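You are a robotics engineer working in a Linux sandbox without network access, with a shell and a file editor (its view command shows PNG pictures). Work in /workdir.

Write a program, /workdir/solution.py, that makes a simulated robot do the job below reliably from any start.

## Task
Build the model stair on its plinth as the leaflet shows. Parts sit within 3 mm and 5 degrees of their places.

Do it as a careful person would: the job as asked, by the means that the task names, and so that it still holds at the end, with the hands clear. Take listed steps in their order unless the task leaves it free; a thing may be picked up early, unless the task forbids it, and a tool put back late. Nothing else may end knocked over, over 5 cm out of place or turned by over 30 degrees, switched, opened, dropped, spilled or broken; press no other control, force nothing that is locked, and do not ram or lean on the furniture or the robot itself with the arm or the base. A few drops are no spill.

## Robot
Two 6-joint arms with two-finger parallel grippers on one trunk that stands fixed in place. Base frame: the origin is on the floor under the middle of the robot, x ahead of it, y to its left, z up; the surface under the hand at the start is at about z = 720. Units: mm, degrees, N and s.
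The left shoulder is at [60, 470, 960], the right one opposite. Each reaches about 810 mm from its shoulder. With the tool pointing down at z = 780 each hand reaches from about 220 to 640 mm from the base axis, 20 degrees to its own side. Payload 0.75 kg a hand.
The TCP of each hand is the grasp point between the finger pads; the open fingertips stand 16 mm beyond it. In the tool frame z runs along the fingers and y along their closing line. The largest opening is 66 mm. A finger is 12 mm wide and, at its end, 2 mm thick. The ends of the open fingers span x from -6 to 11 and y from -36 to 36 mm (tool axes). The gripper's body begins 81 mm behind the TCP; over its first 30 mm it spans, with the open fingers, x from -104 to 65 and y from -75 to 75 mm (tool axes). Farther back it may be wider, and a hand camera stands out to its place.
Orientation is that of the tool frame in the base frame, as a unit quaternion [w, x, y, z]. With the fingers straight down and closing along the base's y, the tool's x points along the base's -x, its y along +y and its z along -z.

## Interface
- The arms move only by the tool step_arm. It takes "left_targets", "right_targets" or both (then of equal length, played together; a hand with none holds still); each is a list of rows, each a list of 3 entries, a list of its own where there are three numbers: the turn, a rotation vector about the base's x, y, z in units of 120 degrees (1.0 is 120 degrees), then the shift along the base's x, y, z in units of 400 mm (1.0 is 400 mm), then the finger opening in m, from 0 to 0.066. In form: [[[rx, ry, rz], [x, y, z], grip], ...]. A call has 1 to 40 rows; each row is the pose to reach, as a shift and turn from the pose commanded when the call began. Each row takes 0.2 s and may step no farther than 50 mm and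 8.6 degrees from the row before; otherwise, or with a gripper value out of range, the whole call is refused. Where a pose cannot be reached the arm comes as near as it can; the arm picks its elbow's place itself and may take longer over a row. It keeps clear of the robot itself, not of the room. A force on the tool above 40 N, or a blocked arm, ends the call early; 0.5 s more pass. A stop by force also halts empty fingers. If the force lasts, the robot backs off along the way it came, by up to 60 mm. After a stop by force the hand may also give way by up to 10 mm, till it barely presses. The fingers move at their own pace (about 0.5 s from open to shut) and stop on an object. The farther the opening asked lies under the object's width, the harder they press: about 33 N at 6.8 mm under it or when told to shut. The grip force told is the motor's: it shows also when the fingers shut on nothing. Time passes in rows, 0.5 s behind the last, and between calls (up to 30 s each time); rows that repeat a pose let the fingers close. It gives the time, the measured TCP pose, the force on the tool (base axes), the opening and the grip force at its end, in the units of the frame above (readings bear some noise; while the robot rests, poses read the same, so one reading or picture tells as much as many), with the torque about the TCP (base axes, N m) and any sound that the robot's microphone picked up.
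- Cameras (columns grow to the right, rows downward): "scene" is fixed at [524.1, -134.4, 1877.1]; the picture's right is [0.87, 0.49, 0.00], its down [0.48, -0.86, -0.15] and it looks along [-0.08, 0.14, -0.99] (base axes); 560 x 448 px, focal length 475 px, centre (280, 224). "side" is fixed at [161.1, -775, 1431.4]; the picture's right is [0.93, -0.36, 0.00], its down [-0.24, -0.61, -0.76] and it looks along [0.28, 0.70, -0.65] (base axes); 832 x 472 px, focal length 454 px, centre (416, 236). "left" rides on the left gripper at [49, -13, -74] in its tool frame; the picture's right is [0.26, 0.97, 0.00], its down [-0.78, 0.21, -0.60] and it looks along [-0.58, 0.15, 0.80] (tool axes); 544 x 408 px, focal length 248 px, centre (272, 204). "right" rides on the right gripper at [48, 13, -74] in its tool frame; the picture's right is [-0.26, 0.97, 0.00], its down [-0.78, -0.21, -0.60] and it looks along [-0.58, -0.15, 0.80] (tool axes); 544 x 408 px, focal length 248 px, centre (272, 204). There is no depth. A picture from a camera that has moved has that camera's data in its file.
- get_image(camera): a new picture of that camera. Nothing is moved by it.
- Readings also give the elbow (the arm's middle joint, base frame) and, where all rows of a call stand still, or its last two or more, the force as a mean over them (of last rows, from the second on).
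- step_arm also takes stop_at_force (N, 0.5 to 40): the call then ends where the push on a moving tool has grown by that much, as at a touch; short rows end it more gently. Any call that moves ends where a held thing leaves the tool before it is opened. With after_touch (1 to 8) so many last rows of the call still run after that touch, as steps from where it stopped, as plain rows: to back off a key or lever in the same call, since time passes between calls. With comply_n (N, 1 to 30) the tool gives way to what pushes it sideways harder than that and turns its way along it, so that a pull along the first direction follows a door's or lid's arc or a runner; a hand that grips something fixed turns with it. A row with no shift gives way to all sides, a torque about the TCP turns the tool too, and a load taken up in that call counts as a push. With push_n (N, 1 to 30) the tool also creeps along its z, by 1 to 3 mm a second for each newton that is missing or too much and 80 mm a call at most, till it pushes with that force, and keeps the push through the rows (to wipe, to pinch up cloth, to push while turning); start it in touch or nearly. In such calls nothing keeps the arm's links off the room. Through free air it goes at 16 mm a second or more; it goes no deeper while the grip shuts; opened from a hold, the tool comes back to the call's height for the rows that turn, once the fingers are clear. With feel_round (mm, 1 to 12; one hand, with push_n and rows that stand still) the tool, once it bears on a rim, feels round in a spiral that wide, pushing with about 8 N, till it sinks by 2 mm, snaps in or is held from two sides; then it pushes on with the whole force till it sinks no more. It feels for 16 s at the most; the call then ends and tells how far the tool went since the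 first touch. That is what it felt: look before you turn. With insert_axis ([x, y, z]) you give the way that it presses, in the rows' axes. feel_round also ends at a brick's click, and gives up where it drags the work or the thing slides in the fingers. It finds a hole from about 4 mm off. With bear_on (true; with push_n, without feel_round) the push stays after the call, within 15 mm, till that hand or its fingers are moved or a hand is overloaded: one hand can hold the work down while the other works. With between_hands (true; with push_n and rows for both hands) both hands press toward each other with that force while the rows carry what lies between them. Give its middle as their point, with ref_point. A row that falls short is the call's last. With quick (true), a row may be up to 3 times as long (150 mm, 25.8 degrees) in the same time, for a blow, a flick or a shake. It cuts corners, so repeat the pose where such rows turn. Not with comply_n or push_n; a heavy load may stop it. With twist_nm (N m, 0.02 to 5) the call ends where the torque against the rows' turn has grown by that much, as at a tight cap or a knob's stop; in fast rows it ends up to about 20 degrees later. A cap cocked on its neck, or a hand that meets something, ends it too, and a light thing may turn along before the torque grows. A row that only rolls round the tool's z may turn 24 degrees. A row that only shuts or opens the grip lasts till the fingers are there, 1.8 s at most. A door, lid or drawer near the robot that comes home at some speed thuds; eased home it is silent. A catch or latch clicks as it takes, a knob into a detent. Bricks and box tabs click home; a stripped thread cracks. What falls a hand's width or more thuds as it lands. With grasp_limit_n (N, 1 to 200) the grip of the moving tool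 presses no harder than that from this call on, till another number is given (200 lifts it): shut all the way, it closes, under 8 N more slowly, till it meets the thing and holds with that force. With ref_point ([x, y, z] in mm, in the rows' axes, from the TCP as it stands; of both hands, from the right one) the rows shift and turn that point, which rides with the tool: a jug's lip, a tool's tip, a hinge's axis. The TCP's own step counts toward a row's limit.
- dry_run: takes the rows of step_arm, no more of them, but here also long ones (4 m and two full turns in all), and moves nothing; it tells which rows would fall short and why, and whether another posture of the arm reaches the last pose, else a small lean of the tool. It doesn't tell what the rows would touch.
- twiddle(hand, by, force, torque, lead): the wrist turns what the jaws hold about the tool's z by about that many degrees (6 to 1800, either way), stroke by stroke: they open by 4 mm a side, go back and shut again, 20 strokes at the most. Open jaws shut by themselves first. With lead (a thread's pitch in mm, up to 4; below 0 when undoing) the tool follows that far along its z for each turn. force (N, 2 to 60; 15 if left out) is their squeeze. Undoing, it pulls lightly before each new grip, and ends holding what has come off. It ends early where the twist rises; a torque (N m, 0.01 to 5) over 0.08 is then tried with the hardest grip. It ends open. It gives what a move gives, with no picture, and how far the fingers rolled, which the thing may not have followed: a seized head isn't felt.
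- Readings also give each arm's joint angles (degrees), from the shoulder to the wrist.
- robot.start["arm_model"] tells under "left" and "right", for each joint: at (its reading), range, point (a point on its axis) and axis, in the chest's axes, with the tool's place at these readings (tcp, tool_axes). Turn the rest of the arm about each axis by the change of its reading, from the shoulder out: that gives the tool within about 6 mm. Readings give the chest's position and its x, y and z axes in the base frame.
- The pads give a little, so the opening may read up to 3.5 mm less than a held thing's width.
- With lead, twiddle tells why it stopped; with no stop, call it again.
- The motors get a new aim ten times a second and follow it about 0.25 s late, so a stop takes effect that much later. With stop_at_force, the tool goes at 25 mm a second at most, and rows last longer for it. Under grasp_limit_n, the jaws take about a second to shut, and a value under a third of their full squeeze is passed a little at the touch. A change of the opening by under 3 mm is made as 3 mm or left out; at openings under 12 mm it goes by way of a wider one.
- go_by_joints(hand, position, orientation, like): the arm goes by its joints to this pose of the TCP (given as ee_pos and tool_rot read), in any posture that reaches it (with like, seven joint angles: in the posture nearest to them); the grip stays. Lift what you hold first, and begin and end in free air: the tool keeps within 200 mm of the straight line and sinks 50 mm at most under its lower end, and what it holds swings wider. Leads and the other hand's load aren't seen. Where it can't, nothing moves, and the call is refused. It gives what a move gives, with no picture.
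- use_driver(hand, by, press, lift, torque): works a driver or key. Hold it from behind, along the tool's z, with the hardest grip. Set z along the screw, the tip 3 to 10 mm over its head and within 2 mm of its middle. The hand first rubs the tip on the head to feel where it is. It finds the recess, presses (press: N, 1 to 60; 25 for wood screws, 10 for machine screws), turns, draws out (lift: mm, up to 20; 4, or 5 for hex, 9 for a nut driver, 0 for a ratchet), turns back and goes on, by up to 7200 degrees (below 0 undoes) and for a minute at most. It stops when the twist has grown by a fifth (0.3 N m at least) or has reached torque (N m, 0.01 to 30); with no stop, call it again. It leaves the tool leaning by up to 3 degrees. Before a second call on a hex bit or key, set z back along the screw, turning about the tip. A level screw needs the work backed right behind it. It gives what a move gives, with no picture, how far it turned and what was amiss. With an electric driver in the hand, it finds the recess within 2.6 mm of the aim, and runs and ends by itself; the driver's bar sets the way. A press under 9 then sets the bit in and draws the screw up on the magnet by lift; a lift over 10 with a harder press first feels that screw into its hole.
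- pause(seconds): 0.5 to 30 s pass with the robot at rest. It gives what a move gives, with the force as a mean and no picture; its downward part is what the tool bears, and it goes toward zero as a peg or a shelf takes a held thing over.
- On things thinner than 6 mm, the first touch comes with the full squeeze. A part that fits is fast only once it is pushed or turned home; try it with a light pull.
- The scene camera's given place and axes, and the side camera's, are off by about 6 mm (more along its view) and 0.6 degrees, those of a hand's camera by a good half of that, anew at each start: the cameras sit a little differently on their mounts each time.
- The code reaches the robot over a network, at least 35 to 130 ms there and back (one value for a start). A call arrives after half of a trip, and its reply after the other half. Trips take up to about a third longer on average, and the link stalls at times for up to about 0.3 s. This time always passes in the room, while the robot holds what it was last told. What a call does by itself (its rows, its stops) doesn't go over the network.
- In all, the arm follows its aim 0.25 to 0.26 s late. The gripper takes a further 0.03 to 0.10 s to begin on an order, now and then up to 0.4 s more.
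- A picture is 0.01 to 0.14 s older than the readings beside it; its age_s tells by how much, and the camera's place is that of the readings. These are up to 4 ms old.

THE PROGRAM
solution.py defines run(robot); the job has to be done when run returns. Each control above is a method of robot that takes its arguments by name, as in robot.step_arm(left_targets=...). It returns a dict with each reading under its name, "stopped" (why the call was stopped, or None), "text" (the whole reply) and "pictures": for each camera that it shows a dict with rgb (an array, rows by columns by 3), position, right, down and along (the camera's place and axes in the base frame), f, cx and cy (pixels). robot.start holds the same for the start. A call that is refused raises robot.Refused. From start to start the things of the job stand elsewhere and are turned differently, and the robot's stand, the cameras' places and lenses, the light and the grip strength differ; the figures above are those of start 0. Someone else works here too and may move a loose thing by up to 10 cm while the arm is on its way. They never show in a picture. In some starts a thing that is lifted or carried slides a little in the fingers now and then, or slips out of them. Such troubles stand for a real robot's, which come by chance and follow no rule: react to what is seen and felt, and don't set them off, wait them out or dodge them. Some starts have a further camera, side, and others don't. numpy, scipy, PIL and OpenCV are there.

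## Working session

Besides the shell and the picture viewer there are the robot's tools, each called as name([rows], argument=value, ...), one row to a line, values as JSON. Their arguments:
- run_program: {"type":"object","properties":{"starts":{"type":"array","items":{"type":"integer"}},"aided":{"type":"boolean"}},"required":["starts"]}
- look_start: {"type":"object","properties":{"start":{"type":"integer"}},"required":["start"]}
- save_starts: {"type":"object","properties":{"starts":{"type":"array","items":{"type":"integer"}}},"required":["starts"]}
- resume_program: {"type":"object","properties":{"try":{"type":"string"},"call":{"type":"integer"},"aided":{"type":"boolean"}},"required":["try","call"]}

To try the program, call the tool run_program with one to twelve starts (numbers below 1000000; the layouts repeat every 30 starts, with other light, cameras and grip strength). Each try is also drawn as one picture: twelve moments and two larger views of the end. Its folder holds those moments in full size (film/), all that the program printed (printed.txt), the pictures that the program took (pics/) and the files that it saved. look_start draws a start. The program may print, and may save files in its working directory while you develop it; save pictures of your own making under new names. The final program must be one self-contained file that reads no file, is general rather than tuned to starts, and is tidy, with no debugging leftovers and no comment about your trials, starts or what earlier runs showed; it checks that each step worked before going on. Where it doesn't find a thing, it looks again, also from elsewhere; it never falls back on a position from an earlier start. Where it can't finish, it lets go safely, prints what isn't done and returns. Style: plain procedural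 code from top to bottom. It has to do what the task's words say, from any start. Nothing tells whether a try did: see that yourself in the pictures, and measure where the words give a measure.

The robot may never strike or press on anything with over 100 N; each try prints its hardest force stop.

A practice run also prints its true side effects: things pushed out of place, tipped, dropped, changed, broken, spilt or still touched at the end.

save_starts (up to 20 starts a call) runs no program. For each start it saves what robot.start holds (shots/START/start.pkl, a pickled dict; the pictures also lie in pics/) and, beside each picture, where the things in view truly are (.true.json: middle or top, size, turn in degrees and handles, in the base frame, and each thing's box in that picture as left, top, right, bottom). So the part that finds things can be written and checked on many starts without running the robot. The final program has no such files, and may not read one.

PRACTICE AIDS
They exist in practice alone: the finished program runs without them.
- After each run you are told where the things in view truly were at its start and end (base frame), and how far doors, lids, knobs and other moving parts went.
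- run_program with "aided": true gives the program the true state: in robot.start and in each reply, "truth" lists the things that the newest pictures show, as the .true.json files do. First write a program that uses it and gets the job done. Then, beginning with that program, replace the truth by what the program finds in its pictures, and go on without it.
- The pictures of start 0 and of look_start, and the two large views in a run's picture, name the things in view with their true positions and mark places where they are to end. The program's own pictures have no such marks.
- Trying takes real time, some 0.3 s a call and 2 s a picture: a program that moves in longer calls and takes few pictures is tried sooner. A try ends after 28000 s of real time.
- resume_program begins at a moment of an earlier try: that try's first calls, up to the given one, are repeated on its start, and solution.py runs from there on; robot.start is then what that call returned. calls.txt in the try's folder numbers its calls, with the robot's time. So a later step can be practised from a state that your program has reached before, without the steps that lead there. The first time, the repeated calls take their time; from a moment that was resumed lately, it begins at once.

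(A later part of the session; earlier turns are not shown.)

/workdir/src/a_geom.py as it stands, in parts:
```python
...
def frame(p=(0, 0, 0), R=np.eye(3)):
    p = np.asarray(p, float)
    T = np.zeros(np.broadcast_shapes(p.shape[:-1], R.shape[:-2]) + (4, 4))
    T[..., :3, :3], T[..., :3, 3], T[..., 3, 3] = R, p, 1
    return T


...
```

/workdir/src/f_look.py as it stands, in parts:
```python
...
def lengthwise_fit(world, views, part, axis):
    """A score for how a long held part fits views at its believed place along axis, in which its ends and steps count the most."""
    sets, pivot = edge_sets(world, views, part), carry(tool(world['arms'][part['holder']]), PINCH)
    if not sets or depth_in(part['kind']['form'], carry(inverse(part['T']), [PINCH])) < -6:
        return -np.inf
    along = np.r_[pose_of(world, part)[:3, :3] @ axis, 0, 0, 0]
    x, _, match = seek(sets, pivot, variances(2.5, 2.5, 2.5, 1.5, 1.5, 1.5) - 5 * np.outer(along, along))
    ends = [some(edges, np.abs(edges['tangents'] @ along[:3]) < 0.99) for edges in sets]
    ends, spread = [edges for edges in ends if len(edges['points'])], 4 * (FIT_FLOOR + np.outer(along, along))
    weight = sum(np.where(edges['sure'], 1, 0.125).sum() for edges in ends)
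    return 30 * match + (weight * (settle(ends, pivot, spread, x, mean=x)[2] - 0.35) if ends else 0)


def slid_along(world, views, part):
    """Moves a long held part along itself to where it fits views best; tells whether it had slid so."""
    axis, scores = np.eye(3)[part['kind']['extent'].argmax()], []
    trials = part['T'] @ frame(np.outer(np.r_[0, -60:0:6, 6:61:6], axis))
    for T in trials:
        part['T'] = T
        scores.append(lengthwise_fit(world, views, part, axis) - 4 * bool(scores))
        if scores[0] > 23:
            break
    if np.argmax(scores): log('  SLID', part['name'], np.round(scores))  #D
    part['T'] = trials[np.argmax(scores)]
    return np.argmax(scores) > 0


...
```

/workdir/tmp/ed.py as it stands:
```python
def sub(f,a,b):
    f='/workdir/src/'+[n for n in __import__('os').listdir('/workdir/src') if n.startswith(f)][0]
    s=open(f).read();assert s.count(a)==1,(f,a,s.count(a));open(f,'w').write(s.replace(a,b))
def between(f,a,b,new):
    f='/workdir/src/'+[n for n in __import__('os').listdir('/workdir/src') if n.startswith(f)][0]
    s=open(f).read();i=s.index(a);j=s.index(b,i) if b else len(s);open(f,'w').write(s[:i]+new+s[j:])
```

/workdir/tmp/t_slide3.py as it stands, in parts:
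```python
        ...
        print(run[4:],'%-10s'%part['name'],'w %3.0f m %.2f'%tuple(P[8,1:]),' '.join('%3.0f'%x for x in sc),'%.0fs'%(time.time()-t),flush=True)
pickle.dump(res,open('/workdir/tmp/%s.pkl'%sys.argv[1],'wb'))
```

```bash
cd /workdir && cat tmp/t_slide2.py; cat tmp/unused.py; cat devhook.py; cat build.py
```

```text
import sys; sys.path.insert(0,'/workdir')
exec(open('/workdir/dev.py').read())
import re,copy
DEV['quiet']=True
for run in sys.argv[1:]:
    L=open(glob.glob('/workdir/runs/%s*/log.txt'%run)[0]).read().splitlines();seen=set()
    for i,l in enumerate(L):
        if '   at ' not in l: continue
        ms=[re.search(r'#(\d+) (\w+) (short post|tall post|spindle \d|handrail)',L[i-k]) for k in (2,1)]
        ms=[m for m in ms if m]
        if not ms or ms[0].group(3) in seen: continue
        seen.add(ms[0].group(3))
        if len(ms)<2: print('one view',L[i]);continue
        ds=[load_shot(run,int(m.group(1))) for m in ms];out=[]
        for s in (0,9,14,33):
            world=world_at(run,ds[-1],'handrail');part=next(p for p in world['parts'] if p['name']==ms[0].group(3));arm=world['arms'][part['holder']]
            true=part['T'].copy();axis=np.eye(3)[part['kind']['extent'].argmax()]
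            down=np.sign(pose_of(world,part)[2,:3]@axis) or 1
            part['T']=true@frame(s*down*axis)
            if s and depth_in(part['kind']['form'],carry(inverse(part['T']),[PINCH]))<-3: out.append('-');continue
            doubt_part(world,*IN_HAND);V={d['who']:dict(d['view'],arm=world['arms'][d['who']]) for d in ds}
            hand_view=lambda w,a:V[a['name']]
            t=time.time();m1=look(world,[v['arm'] for v in V.values()],part)
            out.append('%d: %.2f err %.0f (%.0fs)'%(s,m1 or 0,size(carry(part['T']-true,part['kind']['middle'])),time.time()-t))
        print(run,part['name'],' | '.join(out),flush=True)
import ast,re,sys
src=open('/workdir/solution.py').read(); tree=ast.parse(src)
names=[n.id for n in ast.walk(tree) if isinstance(n,ast.Name) and isinstance(n.ctx,ast.Load)]
for node in tree.body:
    if isinstance(node,ast.FunctionDef):
        if node.name not in names and node.name!='run': print('unused function',node.name)
        loads={n.id for n in ast.walk(node) if isinstance(n,ast.Name) and isinstance(n.ctx,ast.Load)}
        stores={n.id for n in ast.walk(node) if isinstance(n,ast.Name) and isinstance(n.ctx,ast.Store)}
        args={a.arg for a in node.args.args}
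        for s in (stores|args)-loads-{'_'}: print(node.name,'unused',s)
    elif isinstance(node,ast.Assign):
        for n in ast.walk(node):
            if isinstance(n,ast.Name) and isinstance(n.ctx,ast.Store) and n.id not in names: print('unused global',n.id)
    elif isinstance(node,(ast.Import,ast.ImportFrom)):
        for a in node.names:
            if (a.asname or a.name) not in names: print('unused import',a.name)
for i,l in enumerate(src.splitlines(),1):
    if len(l)>128: print('long',i,len(l))
    if re.search(r'\b(log|DEV|shot|open\(|pickle|truth|DROP)\b',l): print('dev?',i,l)
keys=set(re.findall(r"\[['\"](\w+)['\"]\]",src))|set(re.findall(r"get\('(\w+)'",src))
for k in sorted(set(re.findall(r"[(, ](\w+)=(?!=)",src))-keys): print('kw',k,end='; ')
# development helpers (not part of the final program)
import pickle,time,os
from PIL import Image
np.set_printoptions(precision=2,suppress=True,linewidth=200)
DEV=dict(f=None,calls=0,clock=0,shots=0,trace=[],t0=time.time(),save=True,quiet=False)
def log(*a):
    if DEV['quiet']: return
    a=[round(float(x),2) if isinstance(x,(float,np.floating)) else x for x in a]
    print('[%d %.0f|%.0f]'%(DEV['calls'],DEV['clock'],time.time()-DEV['t0']),*a,file=DEV['f'],flush=True)
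def trace(*a): DEV['trace'].append((DEV['calls'],)+a)
def overlay(view,sets,scale=2,crop=None,M=None):
    im=cv2.resize(np.ascontiguousarray(view['rgb']),None,fx=scale,fy=scale,interpolation=cv2.INTER_CUBIC)
    for e in sets:
        if not len(e['points']): continue
        e=dict(e,view=view)
        px,across,off,match,con=cross_sections(e,np.eye(4) if M is None else M,3)
        pl,m=peaks_of(off,match,con); g=(m*np.exp(-.5*(pl/.8)**2)).max(1)
        for p,gg,su in zip(px,g,e['sure']):
            q=(p+.5)*scale-.5
            if np.abs(q).max()<5000: cv2.circle(im,(int(q[0]*16),int(q[1]*16)),14 if su else 9,((0,255,0) if su else (0,200,255)) if gg>.3 else (255,0,255) if su else (255,150,0),-1,cv2.LINE_AA,4)
    if crop: im=im[int(crop[1]*scale):int(crop[3]*scale),int(crop[0]*scale):int(crop[2]*scale)]
    return im
def shot(view,edges,M,name,quality,x,left,spread):
    if DEV['quiet']: return
    DEV['shots']+=1;n=DEV['shots'];who=view['arm']['name'] if 'arm' in view else 'scene'
    log('   #%d'%n,who,name,'n',len(edges['points']),'q',quality,'x',x,'sd',np.sqrt(np.diag(left)).round(2))
    if DEV['save']:
        os.makedirs('dbg',exist_ok=True)
        pickle.dump(dict(png=cv2.imencode('.jpg',view['rgb'],[cv2.IMWRITE_JPEG_QUALITY,96,cv2.IMWRITE_JPEG_SAMPLING_FACTOR,cv2.IMWRITE_JPEG_SAMPLING_FACTOR_444])[1],f=view['f'],centre=view['centre'],T=view['T'],M=M,name=name,who=who,q=quality,
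            poses=DEV['poses']() if 'poses' in DEV else None,
            edges={k:(v.astype(np.float32) if v.dtype==float else v) for k,v in edges.items() if k!='view'}),open('dbg/%d.pkl'%n,'wb'))
class Proxy:
    def __init__(s,r): s.r=r;s.start=r.start;s.Refused=r.Refused
    def __getattr__(s,n):
        def f(**k):
            DEV['calls']+=1;o=getattr(s.r,n)(**k);DEV['clock']=o.get('clock',DEV['clock'])
            if n=='get_image': DEV['truth']=o.get('truth')
            r={a:b for a,b in o.items() if a not in('pictures','text') and not a.startswith('chest')}
            r['cams']={c:{a:b for a,b in p.items() if a!='rgb'} for c,p in (o.get('pictures') or {}).items()} if n=='get_image' else None
            w=DEV.get('world');trace(n,k if n!='step_arm' else {a:len(b) if isinstance(b,list) else b for a,b in k.items()},r,DEV.pop('batch',None),w and {a['name']:(a['held'] and a['held']['name']) for a in w['arms'].values()})
            return o
        return f
def keep_state(world,tag):
    w={k:v for k,v in world.items() if k not in('robot','fixed','furniture','parts','arms')}
    w['parts']=[{k:v for k,v in p.items() if k not in('kind','place')} for p in world['parts']]
    w['arms']={n:dict(a,held=a['held'] and a['held']['name']) for n,a in world['arms'].items()}
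    w['leaflet']=world['furniture'][2][1];w['calls']=DEV['calls']
    os.makedirs('st',exist_ok=True);pickle.dump(w,open('st/%s.pkl'%tag.replace(' ','_'),'wb'));pickle.dump(DEV['trace'],open('trace.pkl','wb'))
    log('STATE',tag,'call',DEV['calls'])
def load_state(world,path):
    w=pickle.load(open(path,'rb'))
    for p,s in zip(world['parts'],w.pop('parts')): p.update(s,racks=p['racks'])
    arms=w.pop('arms');leaf=w.pop('leaflet');DEV['calls']=w.pop('calls');world.update(w)
    for n,a in arms.items():
        a.setdefault('skew',np.zeros(6));a.setdefault('read',links_of(a['q'])[2]);a['errors']=world['errors'][a['span']];a['held']=next((p for p in world['parts'] if p['name']==a['held']),None)
    world['arms']=arms;world['furniture']=[(BENCH_TOP,np.eye(4)),(STAND,world['base']),(LEAFLET,leaf)]
_new_world,_survey,_build_in,_run=new_world,survey,build_in,run
NAMES=['plain string','bored string']+['%s %d'%(n,k) for n in('riser','tread') for k in(1,2,3,4)]+['short post','tall post']+['spindle %d'%k for k in(1,2,3,4)]+['handrail','lower cap','upper cap']
class Enough(Exception): pass
def new_world(robot):
    DEV['f']=open('log.txt','w');DEV['t0']=time.time()
    if RESUME:
        world=dict(parts=parts_list(),fixed=[(f,np.eye(4)) for f in [PLINTH]+RACKS]);load_state(world,RESUME)
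    else: world=_new_world(robot)
    world['robot']=Proxy(robot);DEV['world']=world
    DEV['poses']=lambda:{p['name']:(pose_of(world,p),p['done'],p['holder']) for p in world['parts'] if p['T'] is not None}|{n:(tool(a),a['width'],a['q']) for n,a in world['arms'].items()}
    return world
def survey(world):
    ok=bool(RESUME) or _survey(world)
    for p in world['parts']: p['racked']&='UNRACK' not in DROP
    return ok
def build_in(world,part):
    keep_state(world,part['name'])
    if NAMES.index(part['name'])>LAST: raise Enough
    ok=_build_in(world,part)
    if not ok and DROP and part['name'][-6:]!='string':
        log('GIVEN UP',part['name']);empty_hands(world);world['parts'].remove(part)
        return True
    return ok
def run(robot):
    try: _run(robot);log('FINISHED',[p['name'] for p in DEV['world']['parts'] if not p['done']])
    except Enough: pass
    finally: pickle.dump(DEV['trace'],open('trace.pkl','wb'))
def desc(g,r=None): return ('LEAN %.0f '%size(turn_of(inverse(g)@r)) if r is not None and size(turn_of(inverse(g)@r))>1 else '')+'at %s dir %s cl %s'%(carry(g,[PAD,0,13]).round(0),g[:3,2].round(1),g[:3,1].round(0))
def keep_view(world,views,part,found):
    if DEV['quiet']: return
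    DEV['views']=DEV.get('views',0)+1;n=DEV['views'];k=part['kind']
    log('inspect' if 'colour' in views[0] else 'afar','V%d'%n,part['name'],np.array([f[0] for f in found[:6]]),found and turn_of(found[0][1]).round(0),found and carry(found[0][1],k['middle']).round(0),'TRUE',DEV.get('truth') and [carry(world['base'],t['centre']).round(0) for t in DEV['truth'] if part['name'].split()[0] in t['name'] or part['name'].split()[-1] in t['name']])
    if DEV['save']:
        os.makedirs('vw',exist_ok=True);v=views[-1]
        pickle.dump(dict(png=cv2.imencode('.png',v['rgb'])[1],f=v['f'],centre=v['centre'],T=v['T'],who=v['arm']['name'] if 'arm' in v else 'scene',name=part['name'],poses=DEV['poses'](),found=found,pair=len(views),truth=DEV.get('truth'),nrests=len(part['rests'])),open('vw/%d.pkl'%n,'wb'))
_send,_take=send,take
def take(world,part,hold):
    if 'LIFT' in DROP and not part['holder'] and part['name'] not in DEV.setdefault('dropped',set()) and any(part['name'].startswith(d) for d in DROP):
        DEV['lift']=part['name']
    ok=_take(world,part,hold);DEV.pop('lift',0)
    if 'LIFT' in DROP: return ok
    if ok and part['name'] not in DEV.setdefault('dropped',set()) and any(part['name'].startswith(d) for d in DROP):
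        DEV['dropped'].add(part['name']);DEV['fuse']=np.random.default_rng().uniform(0.05,1.05)
    return ok
def send(world,arm,aims):
    if DEV.get('lift') and arm['held']:
        DEV['dropped'].add(DEV.pop('lift'));DEV['fuse']=np.random.default_rng().uniform(0.3,1.0)
    if DEV.get('fuse') and arm['held'] and (len(aims)>9 or 'LIFT' in DROP):
        n=max(1,int(min(DEV.pop('fuse'),1)*len(aims)));_send(world,arm,aims[:n]);log('INJECT',n,len(aims))
        for g in (0.066,0): world['robot'].step_arm(**{arm['name']+'_targets':[[[0,0,0],[0,0,0],g]]*3})
        return _send(world,arm,aims[n:] or aims[-1:])
    return _send(world,arm,aims)
# usage: build.py final | build.py [last_part_index] [state file]
import sys,glob
text='\n\n'.join(open(f).read() for f in sorted(glob.glob('/workdir/src/*.py')))
if sys.argv[1:2]==['final']:
    text=''.join(l for l in text.splitlines(True) if not l.rstrip().endswith('#D'))
else:
    text+='\n\n'+open('/workdir/devhook.py').read()+'\nDROP=%r'%[d for d in __import__('os').environ.get('DROP','').split(',') if d]+'\nLAST=%s\nRESUME=%r\n'%(sys.argv[1] if sys.argv[1:] else 99,glob.glob('/workdir/runs/%s*/st/%s.pkl'%tuple(sys.argv[2:4]))[0] if sys.argv[2:] else None)
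    if sys.argv[2:]:
        import pickle;print('resume at call',pickle.load(open(glob.glob('/workdir/runs/%s*/st/%s.pkl'%tuple(sys.argv[2:4]))[0],'rb'))['calls'])
open('/workdir/solution.py','w').write(text);compile(text,'solution.py','exec');print(text.count('\n'),'lines')
```

```bash
cd /workdir && cat > tmp/e_a.py <<'EOF'
import sys; sys.path.insert(0,'/workdir/tmp')
from ed import *
sub('f','''    """A score for how a long held part fits views at its believed place along axis, in which its ends and steps count the most."""''',
'''    """A score for how a long held part fits views at its believed place along axis; its ends and steps count the most."""''')
sub('f','''    trials = part['T'] @ frame(np.outer(np.r_[0, -60:0:6, 6:61:6], axis))
    for T in trials:
        part['T'] = T
        scores.append(lengthwise_fit(world, views, part, axis) - 4 * bool(scores))
''','''    slides = np.r_[0, -60:0:6, 6:61:6]
    trials = part['T'] @ frame(np.outer(slides, axis))
    for slide, T in zip(slides, trials):
        part['T'] = T
        scores.append(lengthwise_fit(world, views, part, axis) - (3 + abs(slide) / 8 if slide else 0))
''')
EOF
python3 tmp/e_a.py && python3 build.py && ls runs | tail -22 && (OMP_NUM_THREADS=1 timeout 550 python3 tmp/t_slide2.py 046_130 2>&1 | tail -20)
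```

```text
2228 lines
046_start119
046_start96
046_start97
046_start98
046_start99
047_start123
047_start125
047_start134
047_start135
047_start136
047_start138
047_start141
047_start142
047_start143
047_start145
047_start147
047_start160
048_start125
049_start123
049_start125
049_start144
049_start148
Traceback (most recent call last):
  File "/workdir/tmp/t_slide2.py", line 6, in <module>
    L=open(glob.glob('/workdir/runs/%s*/log.txt'%run)[0]).read().splitlines();seen=set()
           ~~~~~~~~~~~~~~~~~~~~~~~~~~~~~~~~~~~~~~~~~~^^^
IndexError: list index out of range
```

```bash
cd /workdir && ls runs | grep -E '^04[456]' | tr '\n' ' '; (OMP_NUM_THREADS=1 timeout 560 python3 tmp/t_slide2.py 046_start96 046_start97 046_start98 046_start99 > tmp/s1.txt 2>&1 &  OMP_NUM_THREADS=1 timeout 560 python3 tmp/t_slide2.py 046_start119 046_start116 046_start110 046_start109 > tmp/s2.txt 2>&1; wait; cat tmp/s1.txt tmp/s2.txt)
```

```text
044_start40 044_start70 045_start100 045_start130 045_start90 045_start91 045_start92 045_start94 046_start101 046_start102 046_start103 046_start107 046_start109 046_start110 046_start116 046_start119 046_start96 046_start97 046_start98 046_start99 046_start96 short post 0: 0.54 err 0 (7s) | 9: 0.55 err 3 (9s) | 14: 0.55 err 4 (8s) | 33: 0.55 err 3 (8s)
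046_start96 tall post 0: 0.80 err 1 (1s) | 9: 0.81 err 1 (8s) | 14: 0.80 err 1 (8s) | 33: 0.80 err 1 (2s)
046_start96 spindle 1 0: 0.67 err 0 (4s) | 9: 0.68 err 1 (5s) | 14: 0.65 err 1 (5s) | 33: 0.66 err 1 (4s)
046_start96 spindle 2 0: 0.71 err 0 (1s) | 9: 0.68 err 1 (1s) | 14: 0.73 err 1 (4s) | 33: 0.51 err 32 (4s)
046_start96 spindle 3 0: 0.65 err 1 (4s) | 9: 0.64 err 2 (1s) | 14: 0.65 err 2 (1s) | 33: 0.57 err 38 (4s)
046_start96 spindle 4 0: 0.66 err 0 (1s) | 9: 0.65 err 1 (4s) | 14: 0.66 err 2 (1s) | 33: 0.65 err 1 (4s)
046_start96 handrail 0: 0.59 err 1 (10s) | 9: 0.59 err 1 (10s) | 14: 0.59 err 1 (10s) | 33: 0.59 err 1 (9s)
046_start97 short post 0: 0.70 err 0 (1s) | - | - | 33: 0.70 err 0 (2s)
one view [630 1216|1196]   at 0.87 [ 0.32 -1.65 43.67 -0.91 -0.45  0.44]
046_start97 spindle 1 0: 0.79 err 1 (1s) | 9: 0.55 err 6 (4s) | 14: 0.49 err 4 (4s) | 33: 0.72 err 33 (1s)
046_start97 spindle 2 0: 0.74 err 1 (1s) | 9: 0.78 err 1 (1s) | 14: 0.76 err 1 (4s) | 33: 0.56 err 33 (3s)
046_start97 spindle 3 0: 0.77 err 0 (1s) | 9: 0.80 err 1 (4s) | 14: 0.75 err 3 (4s) | 33: 0.52 err 30 (3s)
046_start97 spindle 4 0: 0.75 err 0 (1s) | 9: 0.76 err 1 (4s) | 14: 0.78 err 1 (1s) | 33: 0.47 err 32 (3s)
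046_start97 handrail 0: 0.62 err 1 (2s) | 9: 0.63 err 1 (11s) | 14: 0.63 err 1 (11s) | 33: 0.58 err 33 (9s)
046_start98 short post 0: 0.59 err 0 (1s) | 9: 0.59 err 0 (1s) | 14: 0.58 err 0 (1s) | 33: 0.59 err 0 (8s)
046_start98 tall post 0: 0.66 err 0 (2s) | 9: 0.70 err 0 (9s) | 14: 0.62 err 14 (8s) | 33: 0.69 err 0 (9s)
046_start98 spindle 1 0: 0.77 err 0 (1s) | 9: 0.76 err 2 (4s) | 14: 0.77 err 1 (4s) | 33: 0.79 err 2 (4s)
046_start98 spindle 2 0: 0.75 err 0 (1s) | 9: 0.76 err 1 (5s) | 14: 0.74 err 1 (5s) | 33: 0.76 err 1 (5s)
046_start98 spindle 3 0: 0.75 err 0 (1s) | 9: 0.75 err 1 (1s) | 14: 0.77 err 1 (4s) | 33: 0.75 err 0 (3s)
046_start98 spindle 4 0: 0.72 err 1 (1s) | 9: 0.73 err 1 (1s) | 14: 0.74 err 1 (4s) | 33: 0.71 err 1 (4s)
046_start98 handrail 0: 0.59 err 1 (2s) | 9: 0.59 err 1 (11s) | 14: 0.58 err 2 (2s) | 33: 0.59 err 1 (2s)
046_start99 short post 0: 0.61 err 0 (2s) | 9: 0.60 err 0 (2s) | 14: 0.61 err 0 (2s) | 33: 0.61 err 0 (9s)
046_start99 tall post 0: 0.74 err 0 (1s) | 9: 0.74 err 1 (8s) | 14: 0.74 err 0 (8s) | 33: 0.74 err 0 (8s)
046_start99 spindle 1 0: 0.84 err 0 (1s) | 9: 0.85 err 1 (3s) | 14: 0.85 err 1 (4s) | 33: 0.85 err 1 (4s)
046_start99 spindle 2 0: 0.64 err 1 (4s) | 9: 0.64 err 1 (3s) | 14: 0.65 err 1 (4s) | 33: 0.64 err 1 (4s)
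046_start99 spindle 3 0: 0.75 err 0 (1s) | 9: 0.74 err 1 (4s) | 14: 0.76 err 0 (1s) | 33: 0.74 err 1 (4s)
046_start99 spindle 4 0: 0.69 err 1 (1s) | 9: 0.69 err 1 (1s) | 14: 0.69 err 2 (1s) | 33: 0.70 err 1 (4s)
046_start119 short post 0: 0.60 err 1 (8s) | 9: 0.61 err 1 (8s) | 14: 0.62 err 1 (8s) | 33: 0.61 err 1 (8s)
046_start119 tall post 0: 0.73 err 1 (1s) | 9: 0.74 err 2 (1s) | 14: 0.74 err 1 (1s) | 33: 0.66 err 4 (2s)
046_start119 spindle 1 0: 0.76 err 0 (1s) | 9: 0.75 err 1 (3s) | 14: 0.76 err 0 (3s) | 33: 0.77 err 1 (3s)
046_start119 spindle 2 0: 0.67 err 0 (1s) | 9: 0.66 err 0 (4s) | 14: 0.67 err 0 (4s) | 33: 0.64 err 1 (4s)
046_start119 spindle 3 0: 0.74 err 0 (1s) | 9: 0.74 err 0 (1s) | 14: 0.74 err 0 (2s) | 33: 0.74 err 1 (4s)
046_start119 spindle 4 0: 0.63 err 1 (1s) | 9: 0.65 err 2 (1s) | 14: 0.63 err 2 (4s) | 33: 0.63 err 2 (4s)
046_start119 handrail 0: 0.67 err 1 (2s) | 9: 0.67 err 1 (2s) | 14: 0.67 err 1 (2s) | 33: 0.63 err 3 (2s)
046_start116 short post 0: 0.73 err 0 (1s) | 9: 0.65 err 4 (1s) | 14: 0.73 err 0 (2s) | 33: 0.72 err 1 (7s)
046_start116 tall post 0: 0.77 err 0 (1s) | 9: 0.77 err 0 (7s) | 14: 0.78 err 0 (7s) | 33: 0.77 err 0 (6s)
046_start116 spindle 1 0: 0.76 err 0 (1s) | 9: 0.79 err 0 (4s) | 14: 0.67 err 5 (1s) | 33: 0.46 err 31 (4s)
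046_start116 spindle 2 0: 0.78 err 0 (1s) | 9: 0.77 err 1 (1s) | 14: 0.77 err 1 (1s) | 33: 0.78 err 1 (5s)
046_start116 spindle 3 0: 0.62 err 0 (1s) | 9: 0.62 err 0 (5s) | 14: 0.61 err 1 (1s) | 33: 0.61 err 1 (4s)
046_start116 spindle 4 0: 0.66 err 1 (1s) | 9: 0.67 err 1 (4s) | 14: 0.67 err 1 (1s) | 33: 0.65 err 1 (4s)
046_start116 handrail 0: 0.72 err 0 (1s) | 9: 0.73 err 0 (2s) | 14: 0.73 err 1 (2s) | 33: 0.74 err 0 (11s)
046_start110 short post 0: 0.66 err 0 (2s) | 9: 0.66 err 1 (1s) | 14: 0.66 err 1 (1s) | 33: 0.66 err 0 (2s)
046_start110 tall post 0: 0.79 err 1 (1s) | 9: 0.79 err 1 (7s) | 14: 0.80 err 1 (7s) | 33: 0.78 err 1 (6s)
046_start110 spindle 1 0: 0.66 err 0 (4s) | 9: 0.66 err 0 (5s) | 14: 0.67 err 0 (5s) | 33: 0.66 err 0 (5s)
046_start110 spindle 2 0: 0.64 err 0 (5s) | 9: 0.63 err 0 (5s) | 14: 0.64 err 0 (5s) | 33: 0.63 err 0 (5s)
046_start110 spindle 3 0: 0.76 err 0 (1s) | 9: 0.76 err 0 (1s) | 14: 0.74 err 1 (5s) | 33: 0.49 err 33 (4s)
046_start110 spindle 4 0: 0.68 err 0 (5s) | 9: 0.68 err 1 (5s) | 14: 0.72 err 1 (4s) | 33: 0.69 err 38 (4s)
046_start110 handrail 0: 0.67 err 1 (2s) | 9: 0.68 err 9 (2s) | 14: 0.68 err 1 (10s) | 33: 0.66 err 33 (7s)
046_start109 short post 0: 0.58 err 0 (1s) | 9: 0.56 err 2 (1s) | 14: 0.58 err 0 (8s) | 33: 0.56 err 1 (1s)
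046_start109 tall post 0: 0.72 err 0 (7s) | 9: 0.74 err 9 (6s) | 14: 0.74 err 14 (7s) | 33: 0.65 err 33 (6s)
046_start109 spindle 1 0: 1.00 err 0 (1s) | 9: 0.95 err 7 (1s) | 14: 0.82 err 9 (1s) | 33: 0.63 err 32 (3s)
046_start109 spindle 2 0: 0.84 err 0 (1s) | 9: 0.70 err 9 (4s) | 14: 0.65 err 9 (4s) | 33: 0.59 err 32 (3s)
046_start109 spindle 3 0: 0.76 err 1 (1s) | 9: 0.76 err 1 (1s) | 14: 0.77 err 1 (1s) | 33: 0.76 err 1 (4s)
046_start109 spindle 4 0: 0.75 err 1 (1s) | 9: 0.74 err 1 (4s) | 14: 0.73 err 1 (4s) | 33: 0.74 err 1 (4s)
046_start109 handrail 0: 0.68 err 1 (2s) | 9: 0.67 err 1 (10s) | 14: 0.67 err 1 (10s) | 33: 0.67 err 1 (10s)
```

```bash
cd /workdir && python3 build.py final; python3 tmp/unused.py | grep -v '^kw'; grep -n -A14 '^def slid_along' solution.py
```

```text
2083 lines
1342:def slid_along(world, views, part):
1343-    """Moves a long held part along itself to where it fits views best; tells whether it had slid so."""
1344-    axis, scores = np.eye(3)[part['kind']['extent'].argmax()], []
1345-    slides = np.r_[0, -60:0:6, 6:61:6]
1346-    trials = part['T'] @ frame(np.outer(slides, axis))
1347-    for slide, T in zip(slides, trials):
1348-        part['T'] = T
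1349-        scores.append(lengthwise_fit(world, views, part, axis) - (3 + abs(slide) / 8 if slide else 0))
1350-        if scores[0] > 23:
1351-            break
1352-    part['T'] = trials[np.argmax(scores)]
1353-    return np.argmax(scores) > 0
1354-
1355-
1356-def look(world, arms, part=None, enough=GOOD):
```

```bash
cd /workdir && mkdir -p old/v11 && cp src/*.py old/v11/ && cp solution.py old/v11_final.py
```

```text
(no output)
```

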